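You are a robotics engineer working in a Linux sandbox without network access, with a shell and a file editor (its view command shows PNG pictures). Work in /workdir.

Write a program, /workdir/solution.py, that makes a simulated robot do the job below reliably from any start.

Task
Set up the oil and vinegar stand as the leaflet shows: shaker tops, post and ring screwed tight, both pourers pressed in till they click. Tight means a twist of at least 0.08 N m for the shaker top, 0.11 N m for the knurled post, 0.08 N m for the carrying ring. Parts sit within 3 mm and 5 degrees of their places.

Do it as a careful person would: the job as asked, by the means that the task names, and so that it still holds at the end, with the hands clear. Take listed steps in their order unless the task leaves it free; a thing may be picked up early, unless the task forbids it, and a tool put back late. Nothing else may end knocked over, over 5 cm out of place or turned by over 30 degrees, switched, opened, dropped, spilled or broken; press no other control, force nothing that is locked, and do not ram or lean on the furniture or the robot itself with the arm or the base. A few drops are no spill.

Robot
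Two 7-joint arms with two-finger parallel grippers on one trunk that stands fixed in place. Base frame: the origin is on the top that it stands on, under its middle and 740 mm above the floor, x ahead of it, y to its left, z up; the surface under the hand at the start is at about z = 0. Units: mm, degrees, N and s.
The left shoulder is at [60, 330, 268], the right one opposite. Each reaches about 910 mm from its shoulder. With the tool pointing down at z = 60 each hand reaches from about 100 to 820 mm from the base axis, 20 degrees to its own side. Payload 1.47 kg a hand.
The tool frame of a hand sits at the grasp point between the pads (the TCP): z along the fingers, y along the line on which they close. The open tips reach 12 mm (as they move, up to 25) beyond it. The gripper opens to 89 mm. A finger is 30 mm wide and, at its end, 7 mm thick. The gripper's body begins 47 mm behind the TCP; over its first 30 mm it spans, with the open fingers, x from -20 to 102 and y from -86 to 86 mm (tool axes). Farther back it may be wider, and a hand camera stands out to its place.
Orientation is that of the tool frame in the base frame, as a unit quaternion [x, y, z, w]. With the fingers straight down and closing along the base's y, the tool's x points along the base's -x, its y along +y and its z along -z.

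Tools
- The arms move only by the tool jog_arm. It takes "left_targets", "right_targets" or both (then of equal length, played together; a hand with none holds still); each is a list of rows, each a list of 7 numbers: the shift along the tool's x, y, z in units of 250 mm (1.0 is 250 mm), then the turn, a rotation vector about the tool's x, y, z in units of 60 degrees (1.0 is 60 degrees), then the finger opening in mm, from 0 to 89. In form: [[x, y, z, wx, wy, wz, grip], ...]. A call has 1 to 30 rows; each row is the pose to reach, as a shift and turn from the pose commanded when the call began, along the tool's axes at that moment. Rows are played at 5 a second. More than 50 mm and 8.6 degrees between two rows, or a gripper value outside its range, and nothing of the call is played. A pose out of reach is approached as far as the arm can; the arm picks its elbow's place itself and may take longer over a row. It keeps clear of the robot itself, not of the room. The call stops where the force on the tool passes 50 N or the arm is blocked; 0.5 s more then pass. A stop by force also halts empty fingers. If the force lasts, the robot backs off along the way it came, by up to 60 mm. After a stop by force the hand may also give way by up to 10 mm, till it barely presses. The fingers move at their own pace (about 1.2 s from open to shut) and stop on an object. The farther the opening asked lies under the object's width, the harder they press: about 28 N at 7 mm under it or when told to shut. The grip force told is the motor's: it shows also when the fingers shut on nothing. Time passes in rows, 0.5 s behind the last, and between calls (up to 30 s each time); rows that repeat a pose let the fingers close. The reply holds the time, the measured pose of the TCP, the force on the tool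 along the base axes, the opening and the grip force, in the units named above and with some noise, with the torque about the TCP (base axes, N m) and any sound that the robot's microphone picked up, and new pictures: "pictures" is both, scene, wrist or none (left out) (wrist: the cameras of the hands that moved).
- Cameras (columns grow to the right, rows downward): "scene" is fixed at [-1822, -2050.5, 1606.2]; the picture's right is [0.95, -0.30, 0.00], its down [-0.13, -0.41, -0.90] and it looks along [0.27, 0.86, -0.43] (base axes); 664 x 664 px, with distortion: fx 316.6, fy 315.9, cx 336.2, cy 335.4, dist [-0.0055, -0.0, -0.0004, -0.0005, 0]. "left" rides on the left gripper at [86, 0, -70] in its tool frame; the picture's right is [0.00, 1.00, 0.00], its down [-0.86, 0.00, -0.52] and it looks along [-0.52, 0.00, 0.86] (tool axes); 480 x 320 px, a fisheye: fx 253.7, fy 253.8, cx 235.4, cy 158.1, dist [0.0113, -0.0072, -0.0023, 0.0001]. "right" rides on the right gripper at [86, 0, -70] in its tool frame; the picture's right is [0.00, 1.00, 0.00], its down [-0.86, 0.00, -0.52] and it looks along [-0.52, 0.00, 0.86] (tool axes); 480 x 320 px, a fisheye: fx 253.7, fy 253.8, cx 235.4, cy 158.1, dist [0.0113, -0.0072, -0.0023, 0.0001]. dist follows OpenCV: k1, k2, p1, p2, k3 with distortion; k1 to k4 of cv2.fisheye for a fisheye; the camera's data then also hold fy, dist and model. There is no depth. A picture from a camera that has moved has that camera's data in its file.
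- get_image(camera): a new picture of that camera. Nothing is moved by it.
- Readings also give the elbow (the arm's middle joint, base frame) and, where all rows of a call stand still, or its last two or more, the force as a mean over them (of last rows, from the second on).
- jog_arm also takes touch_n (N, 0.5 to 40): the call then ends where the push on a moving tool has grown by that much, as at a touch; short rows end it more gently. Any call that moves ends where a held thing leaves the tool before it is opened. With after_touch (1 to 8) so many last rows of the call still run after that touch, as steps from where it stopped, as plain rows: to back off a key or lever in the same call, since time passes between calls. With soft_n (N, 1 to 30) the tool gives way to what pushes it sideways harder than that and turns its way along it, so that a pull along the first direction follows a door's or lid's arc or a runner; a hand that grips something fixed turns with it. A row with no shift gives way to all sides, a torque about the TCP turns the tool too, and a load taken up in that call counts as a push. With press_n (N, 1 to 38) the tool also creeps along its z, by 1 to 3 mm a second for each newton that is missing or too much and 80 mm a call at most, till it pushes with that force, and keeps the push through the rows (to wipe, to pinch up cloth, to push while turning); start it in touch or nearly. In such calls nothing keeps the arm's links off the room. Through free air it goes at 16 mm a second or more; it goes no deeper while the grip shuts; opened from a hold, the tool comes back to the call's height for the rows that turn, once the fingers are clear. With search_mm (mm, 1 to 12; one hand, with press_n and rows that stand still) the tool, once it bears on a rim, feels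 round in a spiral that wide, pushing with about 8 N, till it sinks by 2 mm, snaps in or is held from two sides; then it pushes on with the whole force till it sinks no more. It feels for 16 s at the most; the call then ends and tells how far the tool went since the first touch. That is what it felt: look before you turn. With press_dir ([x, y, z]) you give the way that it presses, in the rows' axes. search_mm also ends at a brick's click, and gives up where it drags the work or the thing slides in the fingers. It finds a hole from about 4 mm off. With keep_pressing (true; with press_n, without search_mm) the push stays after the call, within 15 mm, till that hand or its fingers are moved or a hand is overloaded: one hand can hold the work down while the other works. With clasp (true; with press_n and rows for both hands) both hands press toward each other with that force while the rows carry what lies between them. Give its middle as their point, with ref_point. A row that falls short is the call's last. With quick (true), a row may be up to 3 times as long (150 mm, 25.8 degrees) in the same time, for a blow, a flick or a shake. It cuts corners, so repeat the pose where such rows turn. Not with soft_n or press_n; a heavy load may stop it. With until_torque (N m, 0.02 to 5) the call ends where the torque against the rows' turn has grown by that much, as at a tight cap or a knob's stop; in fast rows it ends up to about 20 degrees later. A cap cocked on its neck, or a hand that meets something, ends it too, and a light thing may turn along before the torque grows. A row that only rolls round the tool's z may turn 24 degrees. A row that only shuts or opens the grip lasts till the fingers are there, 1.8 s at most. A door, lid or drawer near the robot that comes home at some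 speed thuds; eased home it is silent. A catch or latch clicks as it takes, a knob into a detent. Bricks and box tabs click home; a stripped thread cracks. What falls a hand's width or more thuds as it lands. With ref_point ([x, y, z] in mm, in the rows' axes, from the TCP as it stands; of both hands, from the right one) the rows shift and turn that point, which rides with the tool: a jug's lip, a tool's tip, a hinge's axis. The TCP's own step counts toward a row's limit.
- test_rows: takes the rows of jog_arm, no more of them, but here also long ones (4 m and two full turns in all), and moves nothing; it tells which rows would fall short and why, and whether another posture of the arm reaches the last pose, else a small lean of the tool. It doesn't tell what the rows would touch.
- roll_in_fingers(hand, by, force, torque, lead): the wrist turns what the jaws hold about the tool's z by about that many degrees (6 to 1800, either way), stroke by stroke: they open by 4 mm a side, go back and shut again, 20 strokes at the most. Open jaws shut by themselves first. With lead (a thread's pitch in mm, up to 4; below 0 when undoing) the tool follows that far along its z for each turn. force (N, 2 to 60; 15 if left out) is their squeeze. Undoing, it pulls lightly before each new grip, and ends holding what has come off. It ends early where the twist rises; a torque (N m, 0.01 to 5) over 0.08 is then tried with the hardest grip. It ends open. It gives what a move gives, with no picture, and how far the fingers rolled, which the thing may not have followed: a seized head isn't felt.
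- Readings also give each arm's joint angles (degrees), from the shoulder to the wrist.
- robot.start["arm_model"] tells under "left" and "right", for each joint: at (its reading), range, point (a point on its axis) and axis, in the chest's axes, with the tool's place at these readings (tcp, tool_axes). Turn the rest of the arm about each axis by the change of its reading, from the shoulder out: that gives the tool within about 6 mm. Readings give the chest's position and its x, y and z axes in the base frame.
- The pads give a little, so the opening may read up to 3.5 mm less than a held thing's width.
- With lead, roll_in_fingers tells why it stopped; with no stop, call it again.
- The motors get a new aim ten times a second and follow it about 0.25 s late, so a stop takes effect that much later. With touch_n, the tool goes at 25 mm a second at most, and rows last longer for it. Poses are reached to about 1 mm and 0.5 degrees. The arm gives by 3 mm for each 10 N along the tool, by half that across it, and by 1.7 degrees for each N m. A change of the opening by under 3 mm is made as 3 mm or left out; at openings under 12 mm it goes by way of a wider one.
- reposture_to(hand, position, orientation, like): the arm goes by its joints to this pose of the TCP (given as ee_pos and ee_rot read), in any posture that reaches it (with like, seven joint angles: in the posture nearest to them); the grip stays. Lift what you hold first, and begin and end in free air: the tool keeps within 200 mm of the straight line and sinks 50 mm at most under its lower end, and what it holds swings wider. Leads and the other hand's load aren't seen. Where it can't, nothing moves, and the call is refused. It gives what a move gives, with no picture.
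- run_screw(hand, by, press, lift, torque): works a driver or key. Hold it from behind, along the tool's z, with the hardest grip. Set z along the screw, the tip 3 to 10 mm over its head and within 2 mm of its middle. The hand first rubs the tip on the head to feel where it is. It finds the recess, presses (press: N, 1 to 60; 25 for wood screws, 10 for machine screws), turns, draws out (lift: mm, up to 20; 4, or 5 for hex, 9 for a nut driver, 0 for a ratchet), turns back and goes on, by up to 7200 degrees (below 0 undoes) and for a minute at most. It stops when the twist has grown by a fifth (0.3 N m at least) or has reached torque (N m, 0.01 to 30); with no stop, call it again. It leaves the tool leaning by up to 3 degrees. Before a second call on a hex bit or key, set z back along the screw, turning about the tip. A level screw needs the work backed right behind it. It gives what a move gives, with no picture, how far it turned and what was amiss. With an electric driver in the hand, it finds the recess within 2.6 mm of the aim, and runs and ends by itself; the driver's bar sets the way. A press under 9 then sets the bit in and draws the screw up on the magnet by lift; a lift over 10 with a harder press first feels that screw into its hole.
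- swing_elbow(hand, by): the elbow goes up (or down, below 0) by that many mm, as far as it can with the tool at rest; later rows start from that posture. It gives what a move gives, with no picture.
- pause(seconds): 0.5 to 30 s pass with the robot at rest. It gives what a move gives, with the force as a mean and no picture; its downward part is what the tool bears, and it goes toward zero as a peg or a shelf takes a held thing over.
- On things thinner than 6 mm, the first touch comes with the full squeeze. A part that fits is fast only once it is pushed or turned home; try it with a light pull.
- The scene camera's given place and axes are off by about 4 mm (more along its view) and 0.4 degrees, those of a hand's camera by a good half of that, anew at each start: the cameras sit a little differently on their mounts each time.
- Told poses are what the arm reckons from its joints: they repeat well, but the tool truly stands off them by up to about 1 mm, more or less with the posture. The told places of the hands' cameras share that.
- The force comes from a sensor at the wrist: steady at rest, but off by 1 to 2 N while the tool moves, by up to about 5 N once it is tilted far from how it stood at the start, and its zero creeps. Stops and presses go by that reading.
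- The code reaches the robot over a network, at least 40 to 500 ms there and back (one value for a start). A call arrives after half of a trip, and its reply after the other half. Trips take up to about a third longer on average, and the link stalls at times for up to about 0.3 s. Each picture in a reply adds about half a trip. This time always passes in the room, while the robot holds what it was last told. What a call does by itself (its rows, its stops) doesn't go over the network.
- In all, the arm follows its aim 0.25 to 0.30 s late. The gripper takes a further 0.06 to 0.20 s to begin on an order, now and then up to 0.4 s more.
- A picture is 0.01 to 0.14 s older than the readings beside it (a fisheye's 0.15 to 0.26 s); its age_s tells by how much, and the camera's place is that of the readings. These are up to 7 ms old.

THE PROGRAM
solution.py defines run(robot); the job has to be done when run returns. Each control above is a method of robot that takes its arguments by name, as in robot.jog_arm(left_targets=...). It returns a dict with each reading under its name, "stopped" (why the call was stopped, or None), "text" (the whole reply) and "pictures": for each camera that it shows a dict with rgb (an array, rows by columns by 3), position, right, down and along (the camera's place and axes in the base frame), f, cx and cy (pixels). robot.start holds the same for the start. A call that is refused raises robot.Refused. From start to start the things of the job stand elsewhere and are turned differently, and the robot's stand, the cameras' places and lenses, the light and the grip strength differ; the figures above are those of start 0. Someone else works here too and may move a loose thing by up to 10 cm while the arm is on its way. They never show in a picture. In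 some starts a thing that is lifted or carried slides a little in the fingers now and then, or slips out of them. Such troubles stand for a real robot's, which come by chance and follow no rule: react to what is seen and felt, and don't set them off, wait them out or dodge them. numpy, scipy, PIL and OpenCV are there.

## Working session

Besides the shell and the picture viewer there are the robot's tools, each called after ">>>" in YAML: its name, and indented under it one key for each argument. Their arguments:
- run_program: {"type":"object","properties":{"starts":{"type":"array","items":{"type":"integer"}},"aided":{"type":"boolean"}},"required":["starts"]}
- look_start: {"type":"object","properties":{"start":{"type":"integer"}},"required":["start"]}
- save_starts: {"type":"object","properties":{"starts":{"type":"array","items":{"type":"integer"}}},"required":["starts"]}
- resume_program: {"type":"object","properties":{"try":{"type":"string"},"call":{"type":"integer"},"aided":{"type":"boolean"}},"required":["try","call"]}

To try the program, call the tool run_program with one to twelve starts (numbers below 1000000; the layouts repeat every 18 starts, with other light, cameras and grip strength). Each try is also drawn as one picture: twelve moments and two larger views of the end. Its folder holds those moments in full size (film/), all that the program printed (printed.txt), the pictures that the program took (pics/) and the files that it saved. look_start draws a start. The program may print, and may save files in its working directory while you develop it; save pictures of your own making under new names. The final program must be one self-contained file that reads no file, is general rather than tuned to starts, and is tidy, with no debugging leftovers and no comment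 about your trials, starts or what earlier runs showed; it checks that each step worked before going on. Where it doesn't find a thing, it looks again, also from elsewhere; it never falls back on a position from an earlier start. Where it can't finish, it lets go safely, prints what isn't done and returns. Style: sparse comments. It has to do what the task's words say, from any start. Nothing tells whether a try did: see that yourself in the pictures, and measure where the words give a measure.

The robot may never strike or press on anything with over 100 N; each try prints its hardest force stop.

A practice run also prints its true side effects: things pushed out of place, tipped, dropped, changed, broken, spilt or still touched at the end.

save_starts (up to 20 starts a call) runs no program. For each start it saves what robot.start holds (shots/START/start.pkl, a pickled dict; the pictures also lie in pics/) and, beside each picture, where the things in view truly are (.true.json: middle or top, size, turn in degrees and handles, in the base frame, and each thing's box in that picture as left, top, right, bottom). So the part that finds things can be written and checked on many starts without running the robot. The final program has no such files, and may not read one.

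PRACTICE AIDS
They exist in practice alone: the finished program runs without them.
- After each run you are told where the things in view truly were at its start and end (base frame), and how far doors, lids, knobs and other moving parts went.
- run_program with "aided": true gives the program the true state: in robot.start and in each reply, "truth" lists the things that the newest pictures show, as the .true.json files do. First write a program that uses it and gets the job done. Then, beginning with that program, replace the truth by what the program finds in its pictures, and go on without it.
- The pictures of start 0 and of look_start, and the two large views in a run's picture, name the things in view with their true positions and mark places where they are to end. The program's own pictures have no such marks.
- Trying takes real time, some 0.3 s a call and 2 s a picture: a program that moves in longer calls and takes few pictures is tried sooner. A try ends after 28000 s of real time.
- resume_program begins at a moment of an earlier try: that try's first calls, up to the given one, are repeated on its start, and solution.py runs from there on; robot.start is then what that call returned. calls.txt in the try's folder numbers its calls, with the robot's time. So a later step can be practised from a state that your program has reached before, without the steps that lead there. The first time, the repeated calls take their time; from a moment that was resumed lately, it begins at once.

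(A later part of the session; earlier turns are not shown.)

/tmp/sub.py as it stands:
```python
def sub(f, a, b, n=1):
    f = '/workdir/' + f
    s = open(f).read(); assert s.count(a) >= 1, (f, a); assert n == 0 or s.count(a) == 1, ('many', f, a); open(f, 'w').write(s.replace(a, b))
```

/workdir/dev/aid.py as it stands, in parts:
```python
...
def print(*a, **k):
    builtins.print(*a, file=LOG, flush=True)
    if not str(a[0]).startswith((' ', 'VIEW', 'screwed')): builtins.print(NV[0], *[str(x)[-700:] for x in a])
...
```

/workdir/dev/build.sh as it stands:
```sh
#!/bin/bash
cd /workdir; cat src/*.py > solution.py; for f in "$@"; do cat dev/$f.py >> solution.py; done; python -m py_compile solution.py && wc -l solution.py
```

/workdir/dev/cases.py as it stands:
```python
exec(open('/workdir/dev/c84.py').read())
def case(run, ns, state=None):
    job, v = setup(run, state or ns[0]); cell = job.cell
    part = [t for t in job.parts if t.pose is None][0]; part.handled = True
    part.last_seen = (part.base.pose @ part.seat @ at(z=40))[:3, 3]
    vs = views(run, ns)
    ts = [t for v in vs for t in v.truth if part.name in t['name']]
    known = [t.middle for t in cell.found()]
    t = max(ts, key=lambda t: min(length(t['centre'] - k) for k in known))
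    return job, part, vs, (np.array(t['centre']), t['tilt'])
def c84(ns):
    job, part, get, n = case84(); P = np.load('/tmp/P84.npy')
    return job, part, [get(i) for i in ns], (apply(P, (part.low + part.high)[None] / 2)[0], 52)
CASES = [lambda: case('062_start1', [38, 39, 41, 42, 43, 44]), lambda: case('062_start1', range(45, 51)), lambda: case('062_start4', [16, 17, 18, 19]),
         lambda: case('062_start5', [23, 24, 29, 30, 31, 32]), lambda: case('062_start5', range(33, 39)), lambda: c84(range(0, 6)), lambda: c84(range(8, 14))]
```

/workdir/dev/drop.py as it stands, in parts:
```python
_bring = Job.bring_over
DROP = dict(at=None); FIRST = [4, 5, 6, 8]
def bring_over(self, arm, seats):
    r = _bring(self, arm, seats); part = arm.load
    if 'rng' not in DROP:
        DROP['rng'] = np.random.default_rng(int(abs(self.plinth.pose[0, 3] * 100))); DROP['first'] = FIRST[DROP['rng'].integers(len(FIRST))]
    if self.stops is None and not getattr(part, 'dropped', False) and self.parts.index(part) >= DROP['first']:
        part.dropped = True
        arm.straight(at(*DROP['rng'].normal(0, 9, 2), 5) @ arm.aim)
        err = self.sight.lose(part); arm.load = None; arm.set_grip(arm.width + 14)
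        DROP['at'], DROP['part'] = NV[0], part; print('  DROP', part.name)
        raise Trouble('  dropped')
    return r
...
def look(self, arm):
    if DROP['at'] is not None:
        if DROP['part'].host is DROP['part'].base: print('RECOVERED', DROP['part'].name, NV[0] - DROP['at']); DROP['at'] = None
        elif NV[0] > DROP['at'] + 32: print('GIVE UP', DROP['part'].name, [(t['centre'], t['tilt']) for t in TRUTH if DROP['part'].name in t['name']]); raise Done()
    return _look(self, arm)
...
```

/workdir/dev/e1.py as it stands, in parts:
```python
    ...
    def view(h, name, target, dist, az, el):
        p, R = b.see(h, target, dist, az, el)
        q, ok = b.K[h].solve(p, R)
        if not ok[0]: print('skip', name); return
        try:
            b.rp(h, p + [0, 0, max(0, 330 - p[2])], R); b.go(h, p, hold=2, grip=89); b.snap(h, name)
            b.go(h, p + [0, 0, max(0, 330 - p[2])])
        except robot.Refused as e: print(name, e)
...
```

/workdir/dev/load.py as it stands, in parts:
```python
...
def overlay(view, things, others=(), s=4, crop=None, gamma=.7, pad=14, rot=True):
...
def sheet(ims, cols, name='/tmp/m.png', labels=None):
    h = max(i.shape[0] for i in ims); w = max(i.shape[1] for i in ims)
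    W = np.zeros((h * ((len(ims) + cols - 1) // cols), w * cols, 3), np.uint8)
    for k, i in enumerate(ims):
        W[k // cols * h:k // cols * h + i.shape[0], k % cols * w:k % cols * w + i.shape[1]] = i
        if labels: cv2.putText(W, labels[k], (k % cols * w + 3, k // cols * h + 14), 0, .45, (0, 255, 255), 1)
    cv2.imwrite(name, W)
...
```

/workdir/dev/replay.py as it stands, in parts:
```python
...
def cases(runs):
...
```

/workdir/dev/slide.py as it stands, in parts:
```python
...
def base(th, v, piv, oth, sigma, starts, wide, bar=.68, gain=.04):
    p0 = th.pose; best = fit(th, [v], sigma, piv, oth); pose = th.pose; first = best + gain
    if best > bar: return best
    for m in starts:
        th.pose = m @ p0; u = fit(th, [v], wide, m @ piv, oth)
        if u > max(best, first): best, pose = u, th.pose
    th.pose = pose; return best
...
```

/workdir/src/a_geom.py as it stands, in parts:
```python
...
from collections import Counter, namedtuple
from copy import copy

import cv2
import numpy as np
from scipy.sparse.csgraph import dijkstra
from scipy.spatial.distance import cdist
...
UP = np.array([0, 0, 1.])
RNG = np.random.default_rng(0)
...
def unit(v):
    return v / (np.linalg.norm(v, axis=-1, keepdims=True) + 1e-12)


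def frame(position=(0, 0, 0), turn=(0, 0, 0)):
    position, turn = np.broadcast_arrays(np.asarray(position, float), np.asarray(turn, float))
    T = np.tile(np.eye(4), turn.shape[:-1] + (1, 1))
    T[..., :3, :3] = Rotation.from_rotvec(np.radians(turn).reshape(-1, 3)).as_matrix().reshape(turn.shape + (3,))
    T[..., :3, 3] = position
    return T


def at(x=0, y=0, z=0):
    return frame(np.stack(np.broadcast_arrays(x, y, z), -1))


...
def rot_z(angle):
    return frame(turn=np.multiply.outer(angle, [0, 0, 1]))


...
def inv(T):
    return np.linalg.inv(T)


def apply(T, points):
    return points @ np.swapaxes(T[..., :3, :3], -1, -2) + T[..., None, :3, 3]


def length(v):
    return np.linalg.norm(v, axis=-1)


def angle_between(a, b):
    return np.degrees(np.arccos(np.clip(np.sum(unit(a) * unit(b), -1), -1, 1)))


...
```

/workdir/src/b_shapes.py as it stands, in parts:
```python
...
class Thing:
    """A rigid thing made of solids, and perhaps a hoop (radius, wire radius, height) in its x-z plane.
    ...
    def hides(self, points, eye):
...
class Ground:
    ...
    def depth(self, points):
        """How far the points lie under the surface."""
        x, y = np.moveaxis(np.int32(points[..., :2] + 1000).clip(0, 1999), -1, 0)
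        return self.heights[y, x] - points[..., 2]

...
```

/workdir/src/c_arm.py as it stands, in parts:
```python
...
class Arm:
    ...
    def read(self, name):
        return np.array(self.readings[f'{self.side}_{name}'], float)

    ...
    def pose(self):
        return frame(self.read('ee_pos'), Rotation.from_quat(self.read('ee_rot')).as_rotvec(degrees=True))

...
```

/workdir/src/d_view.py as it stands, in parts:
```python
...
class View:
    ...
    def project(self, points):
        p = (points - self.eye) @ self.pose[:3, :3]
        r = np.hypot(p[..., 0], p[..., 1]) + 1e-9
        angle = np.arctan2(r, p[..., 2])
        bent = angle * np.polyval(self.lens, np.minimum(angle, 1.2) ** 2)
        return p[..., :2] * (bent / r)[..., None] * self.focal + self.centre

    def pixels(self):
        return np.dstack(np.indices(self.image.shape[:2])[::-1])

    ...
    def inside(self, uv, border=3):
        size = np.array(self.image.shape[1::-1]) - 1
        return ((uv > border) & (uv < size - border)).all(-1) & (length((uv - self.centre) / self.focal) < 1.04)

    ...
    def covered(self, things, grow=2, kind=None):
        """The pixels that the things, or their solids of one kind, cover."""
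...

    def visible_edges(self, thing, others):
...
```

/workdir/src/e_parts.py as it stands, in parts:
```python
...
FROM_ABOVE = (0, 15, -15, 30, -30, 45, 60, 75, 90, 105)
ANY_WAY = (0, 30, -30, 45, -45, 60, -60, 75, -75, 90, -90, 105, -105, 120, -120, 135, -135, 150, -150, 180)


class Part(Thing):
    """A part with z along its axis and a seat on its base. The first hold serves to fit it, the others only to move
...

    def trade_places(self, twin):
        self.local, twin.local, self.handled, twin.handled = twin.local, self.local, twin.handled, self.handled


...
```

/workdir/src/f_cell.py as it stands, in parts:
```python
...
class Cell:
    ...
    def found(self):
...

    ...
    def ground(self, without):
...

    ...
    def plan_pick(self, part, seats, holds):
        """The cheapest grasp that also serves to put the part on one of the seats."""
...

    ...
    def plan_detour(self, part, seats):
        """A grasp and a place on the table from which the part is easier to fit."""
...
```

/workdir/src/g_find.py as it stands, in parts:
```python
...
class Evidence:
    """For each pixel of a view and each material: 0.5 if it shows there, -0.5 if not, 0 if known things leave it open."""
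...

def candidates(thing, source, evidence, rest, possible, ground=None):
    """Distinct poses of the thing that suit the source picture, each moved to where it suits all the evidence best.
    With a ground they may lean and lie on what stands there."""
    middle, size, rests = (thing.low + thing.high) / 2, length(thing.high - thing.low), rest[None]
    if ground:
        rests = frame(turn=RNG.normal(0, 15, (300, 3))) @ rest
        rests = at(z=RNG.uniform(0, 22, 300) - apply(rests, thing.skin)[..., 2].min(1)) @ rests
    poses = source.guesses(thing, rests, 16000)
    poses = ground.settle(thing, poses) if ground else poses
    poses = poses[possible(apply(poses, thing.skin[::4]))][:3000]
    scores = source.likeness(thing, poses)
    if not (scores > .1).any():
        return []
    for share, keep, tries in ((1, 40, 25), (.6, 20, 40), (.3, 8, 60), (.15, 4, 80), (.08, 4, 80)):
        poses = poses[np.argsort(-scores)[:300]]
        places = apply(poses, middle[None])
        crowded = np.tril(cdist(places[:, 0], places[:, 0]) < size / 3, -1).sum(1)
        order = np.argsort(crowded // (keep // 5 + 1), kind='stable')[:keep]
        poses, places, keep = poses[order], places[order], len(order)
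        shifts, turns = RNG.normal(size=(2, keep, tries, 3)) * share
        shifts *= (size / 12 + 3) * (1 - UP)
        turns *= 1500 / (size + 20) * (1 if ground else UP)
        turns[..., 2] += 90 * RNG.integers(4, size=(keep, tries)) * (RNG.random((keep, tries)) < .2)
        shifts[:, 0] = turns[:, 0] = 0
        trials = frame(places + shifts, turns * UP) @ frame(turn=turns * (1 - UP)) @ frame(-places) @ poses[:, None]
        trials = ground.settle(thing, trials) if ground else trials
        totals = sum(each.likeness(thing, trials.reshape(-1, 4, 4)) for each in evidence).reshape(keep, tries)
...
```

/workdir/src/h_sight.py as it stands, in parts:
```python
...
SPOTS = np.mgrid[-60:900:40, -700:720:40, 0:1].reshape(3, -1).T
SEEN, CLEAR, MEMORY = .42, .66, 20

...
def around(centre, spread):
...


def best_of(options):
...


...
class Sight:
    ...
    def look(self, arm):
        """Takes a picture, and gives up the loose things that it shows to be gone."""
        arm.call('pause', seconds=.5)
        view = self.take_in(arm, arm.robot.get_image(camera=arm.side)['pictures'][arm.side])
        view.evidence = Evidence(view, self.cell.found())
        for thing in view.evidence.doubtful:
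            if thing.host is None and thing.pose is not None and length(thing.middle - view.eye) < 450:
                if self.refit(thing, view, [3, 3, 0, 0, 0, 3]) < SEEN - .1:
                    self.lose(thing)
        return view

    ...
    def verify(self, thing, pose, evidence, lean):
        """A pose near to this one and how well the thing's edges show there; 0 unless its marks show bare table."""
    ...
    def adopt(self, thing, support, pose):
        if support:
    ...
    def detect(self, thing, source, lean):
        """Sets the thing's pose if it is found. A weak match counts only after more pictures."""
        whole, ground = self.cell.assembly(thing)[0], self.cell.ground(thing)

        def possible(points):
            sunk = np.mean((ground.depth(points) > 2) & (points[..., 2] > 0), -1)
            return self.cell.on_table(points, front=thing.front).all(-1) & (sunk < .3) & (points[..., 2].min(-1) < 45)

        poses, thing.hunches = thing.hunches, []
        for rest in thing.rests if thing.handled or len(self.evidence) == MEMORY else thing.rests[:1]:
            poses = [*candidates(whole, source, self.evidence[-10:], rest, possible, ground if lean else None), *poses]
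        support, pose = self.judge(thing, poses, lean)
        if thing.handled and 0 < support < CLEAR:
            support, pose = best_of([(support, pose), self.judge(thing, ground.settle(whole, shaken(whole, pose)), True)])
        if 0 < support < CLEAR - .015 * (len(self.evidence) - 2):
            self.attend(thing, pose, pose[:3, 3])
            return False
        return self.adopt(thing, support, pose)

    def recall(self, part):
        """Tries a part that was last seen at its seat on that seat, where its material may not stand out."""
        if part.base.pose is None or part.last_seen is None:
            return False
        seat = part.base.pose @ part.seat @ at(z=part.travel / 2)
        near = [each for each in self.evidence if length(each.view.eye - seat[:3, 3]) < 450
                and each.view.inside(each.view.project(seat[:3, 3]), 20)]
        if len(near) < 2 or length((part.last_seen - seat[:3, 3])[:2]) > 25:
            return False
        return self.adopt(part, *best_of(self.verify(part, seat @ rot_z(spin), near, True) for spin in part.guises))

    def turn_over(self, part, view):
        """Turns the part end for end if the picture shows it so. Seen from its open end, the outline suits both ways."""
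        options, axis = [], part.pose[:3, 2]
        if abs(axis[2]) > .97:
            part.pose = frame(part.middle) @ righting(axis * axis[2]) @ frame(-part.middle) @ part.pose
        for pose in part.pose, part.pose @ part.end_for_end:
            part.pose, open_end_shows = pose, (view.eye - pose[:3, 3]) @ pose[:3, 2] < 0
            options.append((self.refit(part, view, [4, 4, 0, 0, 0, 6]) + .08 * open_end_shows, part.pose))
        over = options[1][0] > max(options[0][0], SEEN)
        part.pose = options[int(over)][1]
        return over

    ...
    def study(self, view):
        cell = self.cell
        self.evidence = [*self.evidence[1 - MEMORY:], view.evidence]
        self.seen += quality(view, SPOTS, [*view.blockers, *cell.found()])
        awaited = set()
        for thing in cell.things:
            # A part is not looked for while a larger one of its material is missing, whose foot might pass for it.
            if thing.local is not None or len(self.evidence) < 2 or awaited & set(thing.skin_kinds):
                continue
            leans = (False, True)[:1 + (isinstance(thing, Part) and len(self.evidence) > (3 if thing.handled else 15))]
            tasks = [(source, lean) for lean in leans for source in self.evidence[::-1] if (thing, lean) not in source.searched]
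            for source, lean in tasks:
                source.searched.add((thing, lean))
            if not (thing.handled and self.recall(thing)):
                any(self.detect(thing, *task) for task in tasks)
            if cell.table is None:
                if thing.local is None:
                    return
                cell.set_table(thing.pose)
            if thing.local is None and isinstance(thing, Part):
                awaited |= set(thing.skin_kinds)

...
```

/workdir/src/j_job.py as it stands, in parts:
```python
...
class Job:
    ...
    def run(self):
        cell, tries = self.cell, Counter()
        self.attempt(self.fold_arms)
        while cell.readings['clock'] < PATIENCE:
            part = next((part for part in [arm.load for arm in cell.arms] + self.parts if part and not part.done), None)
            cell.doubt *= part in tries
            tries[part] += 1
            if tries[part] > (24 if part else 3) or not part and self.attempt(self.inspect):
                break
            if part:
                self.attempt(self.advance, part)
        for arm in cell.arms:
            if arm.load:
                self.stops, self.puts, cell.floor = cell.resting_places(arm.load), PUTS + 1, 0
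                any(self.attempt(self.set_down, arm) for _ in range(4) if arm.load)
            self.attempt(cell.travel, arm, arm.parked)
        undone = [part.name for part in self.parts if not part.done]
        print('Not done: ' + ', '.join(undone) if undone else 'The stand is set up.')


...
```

```bash
cd /workdir && export OMP_NUM_THREADS=1 && python - <<'E'
exec(open('/tmp/sub.py').read())
sub('src/a_geom.py', "from copy import copy\n", "from copy import copy\nfrom functools import cached_property\n")
sub('src/a_geom.py', "from scipy.sparse", "from scipy.ndimage import gaussian_filter\nfrom scipy.sparse")
sub('src/e_parts.py', """150, -150, 180)

""", """150, -150, 180)
ASPECTS = unit(RNG.normal(size=(300, 3)))

""")
sub('src/e_parts.py', '''    def trade_places(''', '''    @cached_property
    def outlines(self):
        """For each of the aspects, points on the edges that show from there, and the edges' directions."""
        alone, outlines = Thing(self.name, self.solids, at()), []
        for eye in alone.middle + 320 * ASPECTS:
            edges = self.edges(eye, 2)
            edges = edges[~alone.hides(edges[:, :3], eye)]
            outlines.append(edges[np.linspace(0, len(edges) - 1, 36, dtype=int), :6])
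        return np.array(outlines)

    def trade_places(''')
sub('src/g_find.py', '''def candidates(''', '''def distinct(points, apart, keep, together):
    """The numbers of the first points, with so many at most close together while there are others."""
    crowded = np.tril(cdist(points, points) < apart, -1).sum(1)
    return np.argsort(crowded // together, kind='stable')[:keep]


def candidates(''')
sub('src/g_find.py', '''        crowded = np.tril(cdist(places[:, 0], places[:, 0]) < size / 3, -1).sum(1)
        order = np.argsort(crowded // (keep // 5 + 1), kind='stable')[:keep]
''', '''        order = distinct(places[:, 0], size / 3, keep, keep // 5 + 1)
''')
s = open('src/g_find.py').read().rstrip('\n') + '''


def strange_edges(view, things):
    """The picture's edges that belong to none of the things: strength and doubled direction, as complex numbers."""
    down, right = np.gradient(view.image, axis=(0, 1))
    doubled = np.sum((down - 1j * right) ** 2, -1)
    steep = np.sqrt(np.abs(doubled)) + 1e-3
    crests, known = (steep - gaussian_filter(steep, 1.5)).clip(0), np.uint8(view.covered(view.blockers, 3))
    for thing in things:
        edges = view.visible_edges(thing, things)
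        dashes = view.project(apply(thing.pose, edges[:, None, :3] + edges[:, None, 3:6] * [[-3], [3]]))
        cv2.polylines(known, list(np.int32(dashes + .5)), False, 1, 2)
    return doubled / steep ** 2 * crests / (crests + 2) * (known == 0) * view.inside(view.pixels())


def outline_likeness(part, poses, view, strange):
    """How well the part's outline meets the strange edges. Matches that all run one way count little."""
    edges = part.outlines[((apply(inv(poses), view.eye[None])[:, 0] - part.waist * UP) @ ASPECTS.T).argmax(1)]
    uv, ahead = view.project(apply(poses, np.stack([edges[..., :3], edges[..., :3] + edges[..., 3:]])))
    doubled, (u, v) = (unit(ahead - uv) @ [1, -1j]) ** 2, np.moveaxis(np.rint(uv).astype(int), -1, 0)
    met = (strange[v.clip(0, strange.shape[0] - 1), u.clip(0, strange.shape[1] - 1)] * doubled).real
    return met.mean(1) - .7 * np.abs(np.mean(met * doubled, 1))


def tumbled(part, places, views, things, ground, n=50000):
    """Distinct poses in which the part may lie on the things near the places, any way up, judged by its outline alone."""
    middle, size = (part.low + part.high) / 2, length(part.high - part.low)
    strange = {view: strange_edges(view, things) for view in views}
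    turns = Rotation.from_quat(RNG.normal(size=(n, 4))).as_rotvec(degrees=True)
    poses = frame(RNG.choice(places, n) + RNG.normal(0, 40, (n, 3)), turns) @ frame(-middle)
    poses = at(z=RNG.uniform(0, 45, n) - apply(poses, part.skin)[..., 2].min(1)) @ poses
    for blur, keep, tries in ((3, 800, 15), (2, 300, 25), (1.5, 80, 50), (1, 20, 100), (.8, 6, 1)):
        points = apply(poses, part.skin[::4])
        depths = ground.depth(points)
        over, buried = depths + points[..., 2] > 1, (depths > 1) & (points[..., 2] < 18)
        poses = poses[over.any(1) & ~buried.any(1) & (np.mean(depths > 2, 1) < .3)]
        scores = sum(outline_likeness(part, poses, view, gaussian_filter(strange[view], blur)) for view in views)
        poses = poses[np.argsort(-scores)[:2000]]
        middles = apply(poses, middle[None])
        order = distinct(np.c_[middles[:, 0], 20 * poses[:, :3, 2]], size / 5, keep, keep // 20 + 1)
        shifts, turns = RNG.normal(size=(2, len(order), tries, 3)) * blur * (np.arange(tries) > 0)[:, None]
        poses = frame(middles[order] + shifts, turns * 160 / size) @ frame(-middles[order]) @ poses[order, None]
        poses = poses.reshape(-1, 4, 4)
    return poses


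'''
open('src/g_find.py', 'w').write(s)
s = open('src/h_sight.py').read()
a, b = s.index('    def recall('), s.index('    def turn_over(')
s = s[:a] + '''    def search_stand(self, part):
        """Tries the part on its seat, then anywhere on the stand, where its material may not stand out."""
        if part.base.pose is None:
            return False
        seat = part.base.pose @ part.seat @ at(z=part.travel / 2)
        place, options = seat[:3, 3], []
        near = [each for each in self.evidence
                if length(each.view.eye - place) < 450 and each.view.inside(each.view.project(place), 20)][-4:]
        if len(near) < 2 or near[-1] is not self.evidence[-1]:
            return False
        if length((part.last_seen - place)[:2]) < 25:
            options = [self.verify(part, seat @ rot_z(spin), near, True) for spin in part.guises]
        if best_of(options)[0] > SURE * isinstance(part, Top):  # a shaker's bare neck is much like its top
            return self.adopt(part, *best_of(options))
        if len(near) > 2:
            places, views = [place, part.last_seen, self.cell.table[:3, 3]], [each.view for each in near]
            poses = tumbled(part, places, views, self.cell.found(), self.cell.ground(part))
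            options = [self.verify(part, pose, near, True) for pose in poses]
        return best_of(options)[0] > SURE and self.adopt(part, *best_of(options))

''' + s[b:]
open('src/h_sight.py', 'w').write(s)
sub('src/h_sight.py', "SEEN, CLEAR, MEMORY = .42, .66, 20", "SEEN, CLEAR, SURE, MEMORY = .42, .66, .7, 20")
sub('src/h_sight.py', "self.recall(thing)", "self.search_stand(thing)")
E
grep -n "last_seen\|recall" src/*.py dev/aid.py dev/resume.py; python -c "import scipy; print(scipy.__version__)"
```

```text
src/b_shapes.py:87:    host = hoop = last_seen = None
src/h_sight.py:71:        self.evidence, self.seen, thing.last_seen = [], 0 * self.seen, thing.middle
src/h_sight.py:160:        if length((part.last_seen - place)[:2]) < 25:
src/h_sight.py:165:            places, views = [place, part.last_seen, self.cell.table[:3, 3]], [each.view for each in near]
dev/resume.py:9:        if not P: t.handled = True; t.last_seen = np.array([265, -96, 90.])
1.16.1
```

```bash
cd /workdir && export OMP_NUM_THREADS=1 && python - <<'E'
exec(open('/tmp/sub.py').read())
sub('src/h_sight.py', """        place, options = seat[:3, 3], []
""", """        place, options = seat[:3, 3], []
        self.prior = np.maximum(self.prior, .2 * around(place, 50))
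""")
E
cat > dev/recases.py <<'E'
exec(open('/workdir/dev/cases.py').read())
CASES += [lambda: case('062_start5', [23, 24, *range(29, 46)]), lambda: c84(range(20, 32)), lambda: case('062_start1', range(53, 65))]
for i, c in enumerate(CASES):
    if len(sys.argv) > 1 and str(i) not in sys.argv: continue
    job, part, vs, (C, tilt) = c(); t0 = time.time()
    for n, v in enumerate(vs):
        v.evidence = Evidence(v, job.cell.found()); job.sight.study(v)
        if part.pose is not None: break
    if part.pose is None: print(i, part.name, 'MISSING', n + 1, '%.0fs' % (time.time() - t0)); continue
    print(i, part.name, '@', n + 1, 'err %.0f tilt %.0f/%d' % (length(part.middle - C), angle_between(part.pose[:3, 2], UP), tilt), '%.0fs' % (time.time() - t0), end=' ')
    seats = job.seats(part); p = job.cell.plan_pick(part, seats, part.holds[:1]); print('direct', p and round(p.cost), end=' ')
    p, stops = job.cell.plan_detour(part, seats); print('detour', p and (round(p.cost), round(stops[0, 2, 2], 2)))
E
python dev/recases.py
```

```text
0 shaker top @ 3 err 1 tilt 136/141 4s direct None detour (20, np.float64(-0.02))
1 shaker top @ 4 err 2 tilt 50/131 7s direct 17 detour (16, np.float64(1.0))
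2 shaker top @ 3 err 3 tilt 148/146 6s direct None detour (19, np.float64(-0.02))
3 shaker top MISSING 6 33s
4 shaker top @ 5 err 2 tilt 46/135 12s direct 42 detour (37, np.float64(-0.02))
5 salt shaker @ 3 err 1 tilt 49/52 5s direct 32 detour (16, np.float64(1.0))
6 salt shaker @ 3 err 3 tilt 57/52 6s direct 36 detour (27, np.float64(1.0))
7 shaker top @ 3 err 2 tilt 134/135 5s direct None detour (48, np.float64(-0.02))
8 salt shaker @ 4 err 4 tilt 57/52 10s direct 33 detour (26, np.float64(1.0))
9 shaker top @ 3 err 2 tilt 130/131 4s direct None detour (19, np.float64(-0.02))
```

```bash
cd /workdir && export OMP_NUM_THREADS=1 && cat > /tmp/tv.py <<'E'
exec(open('/workdir/dev/load.py').read())
ims=[];lab=[]
for run,ns,c in (('062_start1',range(67,71),[127,-411,13]),('062_start5',range(37,47),[150,-435,15])):
    for v,n in zip(views(run,ns),ns):
        u=v.project(np.array(c,float))
        if not v.inside(u): continue
        im=overlay(v,[],s=3,rot=False); u=u*3
        M=np.array([[1,0,100-u[0]],[0,1,100-u[1]]]); ims.append(cv2.warpAffine(im,M,(200,200))); lab.append(f"{run[4:]}:{n} {length(v.eye-c):.0f}")
sheet(ims,7,labels=lab)
E
python /tmp/tv.py
```

```text
(no output)
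```

View /tmp/m.png

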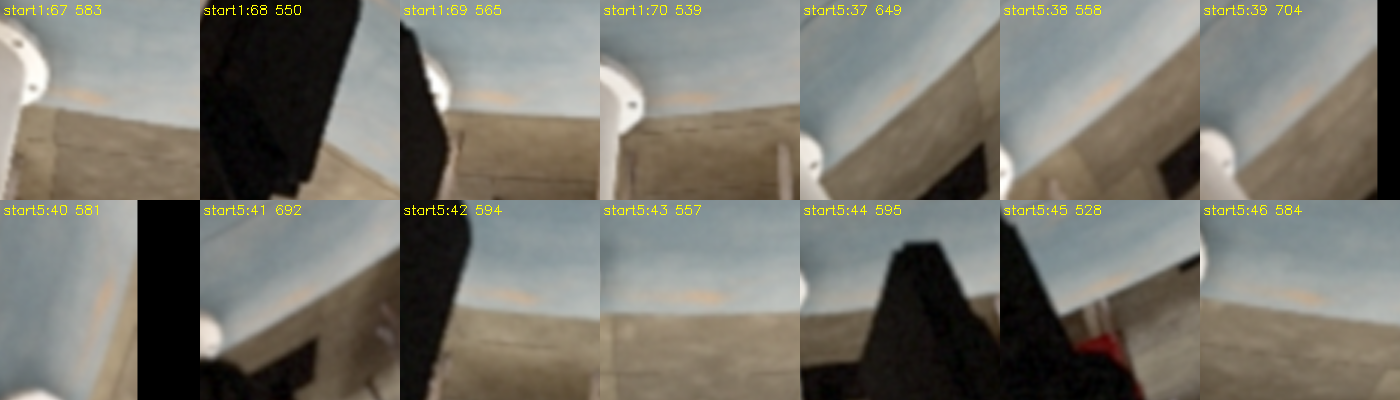

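```bash
cd /workdir && python - <<'E'
exec(open('/tmp/sub.py').read())
sub('src/h_sight.py', """        if 0 < support < CLEAR - .015 * (len(self.evidence) - 2):
""", """        distant = support and lean and min(length(each.view.eye - pose[:3, 3]) for each in self.evidence) > NEAR
        if distant or 0 < support < CLEAR - .015 * (len(self.evidence) - 2):
""")
sub('src/h_sight.py', "A weak match counts only after more pictures.", "A weak or distant match counts only after more pictures.")
sub('src/h_sight.py', "SEEN, CLEAR, SURE, MEMORY = .42, .66, .7, 20", "SEEN, CLEAR, SURE = .42, .66, .7  # shares of a thing's edges that show in the pictures\nMEMORY, NEAR = 20, 450")
sub('src/h_sight.py', "length(thing.middle - view.eye) < 450", "length(thing.middle - view.eye) < NEAR")
sub('src/h_sight.py', "length(each.view.eye - place) < 450", "length(each.view.eye - place) < NEAR")
sub('src/j_job.py', "(24 if part else 3)", "(40 if part else 3)")
s=open('dev/drop.py').read()
s=s.replace("FIRST = [4, 5, 6, 8]","FIRST = [3, 4, 5, 6, 8]").replace("""        if DROP['part'].host is DROP['part'].base: print""","""        if DROP['part'].host is DROP['part'].base: print""")
s=s.replace("and self.parts.index(part) >= DROP['first']:", "and self.parts.index(part) >= DROP['first'] and self.parts.index(part) not in (2, 8):").replace('+ 32:', '+ 40:')
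s+="CAP = 1300\n"
open('dev/drop.py','w').write(s)
E
dev/build.sh aid drop
```

```text
1950 solution.py
```

>>> run_program:
  starts: [6,7,8,9,10,11]
  aided: true

```text
start 6: the program ran to its end; ended at 2194 s after 1341 calls; force stops 0; side effects: none; picture: runs/067_start6/film.png
truly, at the start (base frame, mm): salt shaker middle [97.0, -135.0, 29.0], turned -69.0 degrees; pepper shaker middle [227.0, 134.0, 29.0], turned 38.0 degrees; oil bottle middle [145.0, 26.0, 58.0], turned 18.0 degrees; vinegar bottle middle [372.0, 33.0, 58.0], turned -17.0 degrees; shaker top middle [200.0, -208.0, 9.0], turned -53.0 degrees; shaker top middle [525.0, -121.0, 9.0], turned -27.0 degrees; knurled post middle [427.0, -236.0, 75.0], turned -44.0 degrees; carrying ring middle [371.0, -319.0, 7.0], turned 155.0 degrees; pourer middle [605.0, -236.0, 11.0], turned 30.0 degrees; pourer middle [670.0, -324.0, 11.0], turned 146.0 degrees; leaflet middle [497.0, 158.0, 133.0], turned -48.0 degrees; marble plinth middle [322.0, -103.0, 20.0], turned -45.0 degrees; fittings block middle [470.0, -278.0, 10.0], turned -44.0 degrees
truly, at the end (base frame, mm): salt shaker middle [264.0, -96.0, 49.0], turned -45.0 degrees; pepper shaker middle [328.0, -160.0, 49.0], turned 45.0 degrees; oil bottle middle [303.0, -40.0, 78.0], turned 110.0 degrees; vinegar bottle middle [582.0, -132.0, 22.0], turned 180.0 degrees; shaker top middle [328.0, -160.0, 77.0], turned -162.0 degrees; shaker top middle [264.0, -96.0, 77.0], turned 164.0 degrees; knurled post middle [330.0, -94.0, 90.0], turned -47.0 degrees; carrying ring middle [330.0, -94.0, 179.0], turned -42.0 degrees; pourer middle [303.0, -40.0, 151.0], turned 95.0 degrees; pourer middle [384.0, -126.0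, 51.0], turned -41.0 degrees; marble plinth middle [322.0, -102.0, 20.0], turned -45.0 degrees; leaflet middle [497.0, 158.0, 133.0], turned -48.0 degrees; fittings block middle [470.0, -278.0, 10.0], turned -44.0 degrees
4.0, 86.0] -91.0 180 err [ 0.3 -0.  -2.9]
46 the shaker top does not go in
47 the shaker top does not go in
48 the shaker top does not go in
51 refound shaker top 2 0.8 [507.4 -97.6  16.4] 91.0 truth [505.0, -99.0, 9.0] -78.0 180 err [2.4 1.4 7.4]
54 refound shaker top 2 0.76 [ 500.9 -100.6    8.4] 0.0 truth [499.0, -101.0, 9.0] -74.0 180 err [ 1.9  0.4 -0.6]
56 stopped (right hand): the held thing left the tool; the commanded pose is now the measured one
58 refound shaker top 2 0.93 [ 567.8 -153.9    8.3] 0.0 truth [567.0, -154.0, 9.0] -46.0 0 err [ 0.8  0.1 -0.7]
69 refound knurled post 4 0.77 [250.3 -45.3  26.4] 94.0 truth [250.0, -46.0, 27.0] 68.0 94 err [ 0.3  0.7 -0.6]
71 RECOVERED knurled post 6
75 stopped (right hand): the held thing left the tool; the commanded pose is now the measured one
77 refound carrying ring 2 0.89 [ 372.2 -299.7    6.7] 98.0 truth [373.0, -301.0, 7.0] 158.0 98 err [-0.8  1.3 -0.3]
82 refound carrying ring 3 0.7 [ 395.9 -119.4   45.3] 119.0 truth [398.0, -123.0, 39.0] -99.0 125 err [-2.1  3.6  6.3]
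86 RECOVERED carrying ring 7
93 refound oil bottle 2 0.42 [300.5 -46.5  78.6] 1.0 truth [303.0, -77.0, 69.0] 42.0 68 err [-2.5 30.5  9.6]
93 BAD FIND oil bottle 0.42 [300.5 -46.5  78.6] truth [303.0, -77.0, 69.0] 42.0 68 err [-2.5 30.5  9.6]
96 refound oil bottle 2 0.49 [302.  -44.1  80.9] 4.0 truth [303.0, -77.0, 69.0] 42.0 68 err [-1.  32.9 11.9]
96 BAD FIND oil bottle 0.49 [302.  -44.1  80.9] truth [303.0, -77.0, 69.0] 42.0 68 err [-1.  32.9 11.9]
99 refound oil bottle 2 0.48 [302.9 -40.5  77.1] 7.0 truth [303.0, -77.0, 69.0] 42.0 68 err [-0.1 36.5  8.1]
99 BAD FIND oil bottle 0.48 [302.9 -40.5  77.1] truth [303.0, -77.0, 69.0] 42.0 68 err [-0.1 36.5  8.1]
103 refound oil bottle 3 0.79 [303.  -78.   68.1] 66.0 truth [303.0, -77.0, 69.0] 42.0 68 err [-0.  -1.  -0.9]
105 RECOVERED oil bottle 14
110 refound vinegar bottle 2 0.43 [ 385.6 -124.5   79.1] 1.0 truth [582.0, -132.0, 22.0] 180.0 91 err [-196.4    7.5   57.1]
110 BAD FIND vinegar bottle 0.43 [ 385.6 -124.5   79.1] truth [582.0, -132.0, 22.0] 180.0 91 err [-196.4    7.5   57.1]
110 RECOVERED vinegar bottle 2
132 refound pourer 15 0.7 [ 360.4 -146.4   61.7] 150.0 truth [384.0, -126.0, 51.0] -41.0 0 err [-23.6 -20.4  10.7]
132 BAD FIND pourer 0.7 [ 360.4 -146.4   61.7] truth [384.0, -126.0, 51.0] -41.0 0 err [-23.6 -20.4  10.7]
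132 no way to take hold of the pourer where it lay
152 not found: pourer
158 GIVE UP pourer [([303.0, -40.0, 151.0], 0), ([384.0, -126.0, 51.0], 0)]

start 7: the program ran to its end; ended at 1275 s after 768 calls; force stops 0; side effects: none; picture: runs/067_start7/film.png
truly, at the start (base frame, mm): salt shaker middle [92.0, -86.0, 29.0], turned 29.0 degrees; pepper shaker middle [277.0, 121.0, 29.0], turned 132.0 degrees; oil bottle middle [386.0, 30.0, 58.0], turned -44.0 degrees; vinegar bottle middle [52.0, 106.0, 58.0], turned 43.0 degrees; shaker top middle [139.0, -131.0, 9.0], turned 121.0 degrees; shaker top middle [184.0, -194.0, 9.0], turned 24.0 degrees; knurled post middle [394.0, -156.0, 75.0], turned -54.0 degrees; carrying ring middle [527.0, -49.0, 7.0], turned -97.0 degrees; pourer middle [268.0, -263.0, 11.0], turned -170.0 degrees; pourer middle [442.0, -14.0, 11.0], turned -48.0 degrees; leaflet middle [383.0, 239.0, 133.0], turned -42.0 degrees; fittings block middle [430.0, -204.0, 10.0], turned -54.0 degrees; marble plinth middle [251.0, -32.0, 20.0], turned -45.0 degrees
truly, at the end (base frame, mm): salt shaker middle [194.0, -26.0, 49.0], turned 44.0 degrees; pepper shaker middle [258.0, -89.0, 49.0], turned 135.0 degrees; oil bottle middle [232.0, 30.0, 78.0], turned 44.0 degrees; vinegar bottle middle [466.0, -53.0, 22.0], turned -159.0 degrees; shaker top middle [258.0, -89.0, 77.0], turned -42.0 degrees; shaker top middle [194.0, -26.0, 77.0], turned 176.0 degrees; knurled post middle [259.0, -23.0, 90.0], turned -72.0 degrees; carrying ring middle [259.0, -23.0, 179.0], turned 136.0 degrees; pourer middle [232.0, 30.0, 151.0], turned 165.0 degrees; pourer middle [294.0, -44.0, 41.0], turned -120.0 degrees; marble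 plinth middle [251.0, -32.0, 20.0], turned -45.0 degrees; fittings block middle [430.0, -204.0, 10.0], turned -54.0 degrees; leaflet middle [389.0, 244.0, 133.0], turned -40.0 degrees
24 refound knurled post 2 0.89 [260.6 -23.2  92. ] 1.0 truth [260.0, -23.0, 94.0] -76.0 0 err [ 0.6 -0.2 -2. ]
24 RECOVERED knurled post 2
30 refound carrying ring 2 0.78 [421.6 -17.3   6.7] 98.0 truth [424.0, -20.0, 7.0] -82.0 98 err [-2.4  2.7 -0.3]
33 refound carrying ring 2 0.88 [419.5 -30.8   6.7] 98.0 truth [419.0, -31.0, 7.0] -104.0 98 err [ 0.5  0.2 -0.3]
36 refound carrying ring 2 0.75 [417.2 -27.4   6.7] 98.0 truth [419.0, -31.0, 7.0] -104.0 98 err [-1.8  3.6 -0.3]
40 refound carrying ring 2 0.81 [417.2 -28.4   6.7] 98.0 truth [419.0, -31.0, 7.0] -104.0 98 err [-1.8  2.6 -0.3]
43 RECOVERED carrying ring 15
53 refound oil bottle 2 0.48 [235.4  25.9  76.1] 2.0 truth [237.0, 14.0, 87.0] 35.0 20 err [ -1.6  11.9 -10.9]
53 BAD FIND oil bottle 0.48 [235.4  25.9  76.1] truth [237.0, 14.0, 87.0] 35.0 20 err [ -1.6  11.9 -10.9]
57 refound oil bottle 3 0.43 [232.8  22.7  75.7] 6.0 truth [237.0, 14.0, 87.0] 35.0 20 err [ -4.2   8.7 -11.3]
57 BAD FIND oil bottle 0.43 [232.8  22.7  75.7] truth [237.0, 14.0, 87.0] 35.0 20 err [ -4.2   8.7 -11.3]
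61 refound oil bottle 3 0.74 [234.9  13.6  86.1] 20.0 truth [237.0, 14.0, 87.0] 35.0 20 err [-2.1 -0.4 -0.9]
63 RECOVERED oil bottle 12
68 refound vinegar bottle 2 0.44 [318.  -49.3  78.1] 4.0 truth [466.0, -53.0, 22.0] -159.0 91 err [-148.     3.7   56.1]
68 BAD FIND vinegar bottle 0.44 [318.  -49.3  78.1] truth [466.0, -53.0, 22.0] -159.0 91 err [-148.     3.7   56.1]
68 RECOVERED vinegar bottle 2
91 refound pourer 16 0.74 [285.2 -44.6  38. ] 114.0 truth [294.0, -44.0, 41.0] -120.0 58 err [-8.8 -0.6 -3. ]
91 BAD FIND pourer 0.74 [285.2 -44.6  38. ] truth [294.0, -44.0, 41.0] -120.0 58 err [-8.8 -0.6 -3. ]
91 no way to take hold of the pourer where it lay
94 refound pourer 3 0.7 [282.7 -37.1  30.8] 97.0 truth [294.0, -44.0, 41.0] -120.0 58 err [-11.3   6.9 -10.2]
94 BAD FIND pourer 0.7 [282.7 -37.1  30.8] truth [294.0, -44.0, 41.0] -120.0 58 err [-11.3   6.9 -10.2]
94 no way to take hold of the pourer where it lay
114 not found: pourer
116 GIVE UP pourer [([232.0, 30.0, 151.0], 0), ([294.0, -44.0, 41.0], 58)]

start 8: the program ran to its end; ended at 744 s after 565 calls; force stops 0; side effects: ladoxydo pepper top is still touched; picture: runs/067_start8/film.png
truly, at the start (base frame, mm): salt shaker middle [199.0, 226.0, 29.0], turned 98.0 degrees; pepper shaker middle [171.0, -161.0, 29.0], turned 32.0 degrees; oil bottle middle [77.0, -105.0, 58.0], turned -68.0 degrees; vinegar bottle middle [101.0, 138.0, 58.0], turned 40.0 degrees; shaker top middle [394.0, 13.0, 9.0], turned -156.0 degrees; shaker top middle [544.0, -281.0, 9.0], turned -104.0 degrees; knurled post middle [415.0, -117.0, 75.0], turned -45.0 degrees; carrying ring middle [333.0, -223.0, 7.0], turned -67.0 degrees; pourer middle [485.0, -94.0, 11.0], turned -42.0 degrees;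 pourer middle [416.0, -201.0, 11.0], turned -37.0 degrees; leaflet middle [545.0, 126.0, 133.0], turned -58.0 degrees; fittings block middle [457.0, -159.0, 10.0], turned -45.0 degrees; marble plinth middle [251.0, -32.0, 20.0], turned -45.0 degrees
truly, at the end (base frame, mm): salt shaker middle [194.0, -25.0, 49.0], turned 135.0 degrees; pepper shaker middle [257.0, -90.0, 49.0], turned 45.0 degrees; oil bottle middle [77.0, -105.0, 58.0], turned -68.0 degrees; vinegar bottle middle [101.0, 138.0, 58.0], turned 40.0 degrees; shaker top middle [194.0, -25.0, 77.0], turned 16.0 degrees; shaker top middle [404.0, 270.0, 464.0], turned -111.0 degrees; knurled post middle [415.0, -117.0, 75.0], turned -45.0 degrees; carrying ring middle [333.0, -223.0, 7.0], turned -67.0 degrees; pourer middle [485.0, -94.0, 11.0], turned -42.0 degrees; pourer middle [416.0, -201.0, 11.0], turned -37.0 degrees; leaflet middle [545.0, 126.0, 133.0], turned -58.0 degrees
   33. ] 39.0 truth [243.0, -12.0, 29.0] -157.0 180 err [0.9 0.  4. ]
25 no way to take hold of the shaker top where it lay
28 refound shaker top 3 0.91 [241.6 -12.   31.5] 22.0 truth [243.0, -12.0, 29.0] -157.0 180 err [-1.4 -0.   2.5]
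30 the shaker top does not go in
31 the shaker top does not go in
32 the shaker top does not go in
32 the shaker top cannot be put down with this grasp
32 the shaker top cannot be put down with this grasp
32 the shaker top cannot be put down with this grasp
32 the shaker top cannot be put down with this grasp
32 the shaker top cannot be put down with this grasp
32 the shaker top cannot be put down with this grasp
32 the shaker top cannot be put down with this grasp
32 the shaker top cannot be put down with this grasp
32 the shaker top cannot be put down with this grasp
32 the shaker top cannot be put down with this grasp
32 the shaker top cannot be put down with this grasp
32 the shaker top cannot be put down with this grasp
32 the shaker top cannot be put down with this grasp
32 the shaker top cannot be put down with this grasp
32 the shaker top cannot be put down with this grasp
32 the shaker top cannot be put down with this grasp
32 the shaker top cannot be put down with this grasp
32 the shaker top cannot be put down with this grasp
32 the shaker top cannot be put down with this grasp
32 the shaker top cannot be put down with this grasp
32 the shaker top cannot be put down with this grasp
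32 the shaker top cannot be put down with this grasp
32 the shaker top cannot be put down with this grasp
32 the shaker top cannot be put down with this grasp
32 the shaker top cannot be put down with this grasp
32 the shaker top cannot be put down with this grasp
32 the shaker top cannot be put down with this grasp
32 the shaker top cannot be put down with this grasp
32 the shaker top cannot be put down with this grasp
32 the shaker top cannot be put down with this grasp
32 the shaker top cannot be put down with this grasp
32 the shaker top cannot be put down with this grasp
32 the shaker top cannot be put down with this grasp
32 the shaker top cannot be put down with this grasp
32 the shaker top cannot be put down with this grasp
32 the shaker top cannot be put down with this grasp
32 the shaker top cannot be put down with this grasp
32 the shaker top cannot be put down with this grasp
32 the shaker top cannot be put down with this grasp
32 Not done: shaker top, knurled post, carrying ring, oil bottle, vinegar bottle, pourer, pourer

start 9: the program ran to its end; ended at 1091 s after 428 calls; force stops 0; side effects: ladoxydo salt top is still touched; picture: runs/067_start9/film.png
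truly, at the start (base frame, mm): salt shaker middle [285.0, 72.0, 29.0], turned -176.0 degrees; pepper shaker middle [263.0, -248.0, 29.0], turned -161.0 degrees; oil bottle middle [78.0, 80.0, 58.0], turned -126.0 degrees; vinegar bottle middle [439.0, -7.0, 58.0], turned 26.0 degrees; shaker top middle [185.0, -172.0, 9.0], turned -144.0 degrees; shaker top middle [481.0, -475.0, 9.0], turned 1.0 degrees; knurled post middle [509.0, -219.0, 75.0], turned -45.0 degrees; carrying ring middle [413.0, -378.0, 7.0], turned -17.0 degrees; pourer middle [673.0, -133.0, 11.0], turned -68.0 degrees; pourer middle [575.0, -449.0, 11.0], turned -42.0 degrees; leaflet middle [532.0, 175.0, 133.0], turned -55.0 degrees; marble plinth middle [357.0, -138.0, 20.0], turned -45.0 degrees; fittings block middle [552.0, -262.0, 10.0], turned -45.0 degrees
truly, at the end (base frame, mm): salt shaker middle [299.0, -132.0, 49.0], turned 137.0 degrees; pepper shaker middle [363.0, -196.0, 49.0], turned -135.0 degrees; oil bottle middle [78.0, 80.0, 58.0], turned -126.0 degrees; vinegar bottle middle [439.0, -7.0, 58.0], turned 26.0 degrees; shaker top middle [247.0, 237.0, 38.0], turned 178.0 degrees; knurled post middle [509.0, -219.0, 75.0], turned -45.0 degrees; carrying ring middle [413.0, -378.0, 7.0], turned -17.0 degrees; pourer middle [575.0, -449.0, 11.0], turned -42.0 degrees; meze plate middle [265.0, 506.0, 10.0], turned -70.0 degrees; leaflet middle [532.0, 175.0, 133.0], turned -55.0 degrees; marble plinth middle [356.0, -139.0, 20.0], turned -45.0 degrees
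28 refound shaker top 4 0.7 [ 336.  -168.1   27.8] 49.0 truth [333.0, -168.0, 29.0] 22.0 180 err [ 3.  -0.1 -1.2]
28 no way to take hold of the shaker top where it lay
31 refound shaker top 3 0.79 [ 331.2 -166.5   29.3] 147.0 truth [333.0, -168.0, 29.0] 22.0 180 err [-1.8  1.5  0.3]
35 refound shaker top 3 0.79 [ 333.7 -168.9   29.9] 3.0 truth [333.0, -168.0, 29.0] 23.0 180 err [ 0.7 -0.9  0.9]
40 refound shaker top 3 0.79 [ 335.  -169.8   29.3] 47.0 truth [333.0, -168.0, 29.0] 23.0 180 err [ 2.  -1.8  0.3]
49 refound shaker top 6 0.73 [ 333.  -169.1   27.2] 18.0 truth [333.0, -168.0, 29.0] 23.0 180 err [ 0.  -1.1 -1.8]
65 GIVE UP shaker top [([280.0, 190.0, 9.0], 180), ([299.0, -132.0, 77.0], 0)]

start 10: the program ran to its end; ended at 742 s after 466 calls; force stops 0; side effects: none; picture: runs/067_start10/film.png
truly, at the start (base frame, mm): salt shaker middle [380.0, 238.0, 29.0], turned 57.0 degrees; pepper shaker middle [378.0, 174.0, 29.0], turned -9.0 degrees; oil bottle middle [182.0, 106.0, 58.0], turned -152.0 degrees; vinegar bottle middle [455.0, -26.0, 58.0], turned -63.0 degrees; shaker top middle [183.0, -311.0, 9.0], turned -91.0 degrees; shaker top middle [386.0, -230.0, 9.0], turned 155.0 degrees; knurled post middle [290.0, -259.0, 75.0], turned -86.0 degrees; carrying ring middle [160.0, -128.0, 7.0], turned -135.0 degrees; pourer middle [491.0, -430.0, 11.0], turned 135.0 degrees; pourer middle [438.0, -123.0, 11.0], turned -177.0 degrees; leaflet middle [620.0, -136.0, 133.0], turned -93.0 degrees; marble plinth middle [305.0, -50.0, 20.0], turned -90.0 degrees; fittings block middle [294.0, -319.0, 10.0], turned -86.0 degrees; water glass middle [695.0, -570.0, 45.0], turned -65.0 degrees
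truly, at the end (base frame, mm): salt shaker middle [269.0, -5.0, 49.0], turned -1.0 degrees; pepper shaker middle [269.0, -95.0, 49.0], turned -89.0 degrees; oil bottle middle [335.0, 7.0, 78.0], turned -133.0 degrees; vinegar bottle middle [336.0, -108.0, 78.0], turned -179.0 degrees; shaker top middle [269.0, -95.0, 77.0], turned 49.0 degrees; shaker top middle [269.0, -5.0, 77.0], turned -79.0 degrees; knurled post middle [317.0, -50.0, 90.0], turned -68.0 degrees; carrying ring middle [317.0, -50.0, 179.0], turned -92.0 degrees; pourer middle [335.0, 7.0, 151.0], turned -48.0 degrees; pourer middle [336.0, -108.0, 151.0], turned 172.0 degrees
19 refound salt shaker 2 0.85 [382.8 237.3  29. ] 0.0 truth [383.0, 238.0, 29.0] 57.0 0 err [-0.2 -0.7 -0. ]
60 refound pourer 2 0.91 [ 429.6 -210.3   11. ] 90.0 truth [428.0, -210.0, 11.0] -157.0 90 err [ 1.6 -0.3  0. ]
62 RECOVERED pourer 4
66 The stand is set up.

start 11: the program ran to its end; ended at 1261 s after 736 calls; force stops 0; side effects: none; picture: runs/067_start11/film.png
truly, at the start (base frame, mm): salt shaker middle [127.0, 136.0, 29.0], turned 157.0 degrees; pepper shaker middle [72.0, 63.0, 29.0], turned -20.0 degrees; oil bottle middle [79.0, -131.0, 58.0], turned 11.0 degrees; vinegar bottle middle [159.0, 243.0, 58.0], turned 97.0 degrees; shaker top middle [523.0, -286.0, 9.0], turned 39.0 degrees; shaker top middle [282.0, -245.0, 9.0], turned -124.0 degrees; knurled post middle [403.0, -113.0, 75.0], turned -45.0 degrees; carrying ring middle [182.0, -162.0, 7.0], turned 18.0 degrees; pourer middle [393.0, -319.0, 11.0], turned -139.0 degrees; pourer middle [317.0, 66.0, 11.0], turned -91.0 degrees; leaflet middle [541.0, 104.0, 133.0], turned -43.0 degrees; fittings block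 middle [446.0, -155.0, 10.0], turned -45.0 degrees; marble plinth middle [251.0, -32.0, 20.0], turned -45.0 degrees
truly, at the end (base frame, mm): salt shaker middle [194.0, -25.0, 49.0], turned 134.0 degrees; pepper shaker middle [257.0, -89.0, 49.0], turned -46.0 degrees; oil bottle middle [232.0, 30.0, 78.0], turned 50.0 degrees; vinegar bottle middle [366.0, -85.0, 32.0], turned 133.0 degrees; shaker top middle [257.0, -89.0, 77.0], turned -116.0 degrees; shaker top middle [194.0, -25.0, 77.0], turned 103.0 degrees; knurled post middle [259.0, -23.0, 90.0], turned 143.0 degrees; carrying ring middle [259.0, -23.0, 179.0], turned 138.0 degrees; pourer middle [232.0, 30.0, 151.0], turned -148.0 degrees; pourer middle [301.0, -41.0, 39.0], turned 30.0 degrees; leaflet middle [541.0, 104.0, 133.0], turned -43.0 degrees; fittings block middle [452.0, -166.0, 10.0], turned -44.0 degrees; marble plinth middle [251.0, -32.0, 20.0], turned -45.0 degrees
19 refound shaker top 2 0.87 [258.6 -89.2  80.4] 3.0 truth [258.0, -89.0, 80.0] 65.0 0 err [ 0.6 -0.2  0.4]
19 RECOVERED shaker top 2
25 refound knurled post 2 0.83 [316.1  55.1   9.7] 89.0 truth [316.0, 55.0, 10.0] -148.0 90 err [ 0.1  0.1 -0.3]
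36 RECOVERED knurled post 13
43 refound carrying ring 2 0.9 [127.5 112.2   6.7] 98.0 truth [129.0, 112.0, 7.0] 40.0 98 err [-1.5  0.2 -0.3]
45 RECOVERED carrying ring 4
52 refound oil bottle 2 0.61 [234.2  26.7  76.5] 2.0 truth [249.0, 31.0, 98.0] 70.0 0 err [-14.8  -4.3 -21.5]
52 BAD FIND oil bottle 0.61 [234.2  26.7  76.5] truth [249.0, 31.0, 98.0] 70.0 0 err [-14.8  -4.3 -21.5]
56 refound oil bottle 2 0.47 [233.   23.5  78.2] 2.0 truth [249.0, 31.0, 98.0] 70.0 0 err [-16.   -7.5 -19.8]
56 BAD FIND oil bottle 0.47 [233.   23.5  78.2] truth [249.0, 31.0, 98.0] 70.0 0 err [-16.   -7.5 -19.8]
59 refound oil bottle 2 0.72 [251.2  27.8  97.5] 0.0 truth [251.0, 27.0, 98.0] 63.0 0 err [ 0.2  0.8 -0.5]
61 RECOVERED oil bottle 11
66 refound vinegar bottle 2 0.54 [311.  -50.6  77.7] 3.0 truth [366.0, -77.0, 38.0] 134.0 91 err [-55.   26.4  39.7]
66 BAD FIND vinegar bottle 0.54 [311.  -50.6  77.7] truth [366.0, -77.0, 38.0] 134.0 91 err [-55.   26.4  39.7]
69 refound vinegar bottle 2 0.49 [313.5 -51.2  75. ] 1.0 truth [366.0, -77.0, 38.0] 134.0 91 err [-52.5  25.8  37. ]
69 BAD FIND vinegar bottle 0.49 [313.5 -51.2  75. ] truth [366.0, -77.0, 38.0] 134.0 91 err [-52.5  25.8  37. ]
69 RECOVERED vinegar bottle 5
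74 no way to take hold of the pourer where it lay
76 refound pourer 2 0.82 [389.7  85.   11. ] 90.0 truth [387.0, 87.0, 11.0] 47.0 90 err [ 2.7 -2.   0. ]
100 not found: pourer
108 refound pourer 20 0.76 [292.6 -24.4  29.6] 106.0 truth [301.0, -41.0, 39.0] 30.0 63 err [-8.4 16.6 -9.4]
108 BAD FIND pourer 0.76 [292.6 -24.4  29.6] truth [301.0, -41.0, 39.0] 30.0 63 err [-8.4 16.6 -9.4]
108 no way to take hold of the pourer where it lay
121 GIVE UP pourer [([232.0, 30.0, 151.0], 0), ([301.0, -41.0, 39.0], 63)]
```

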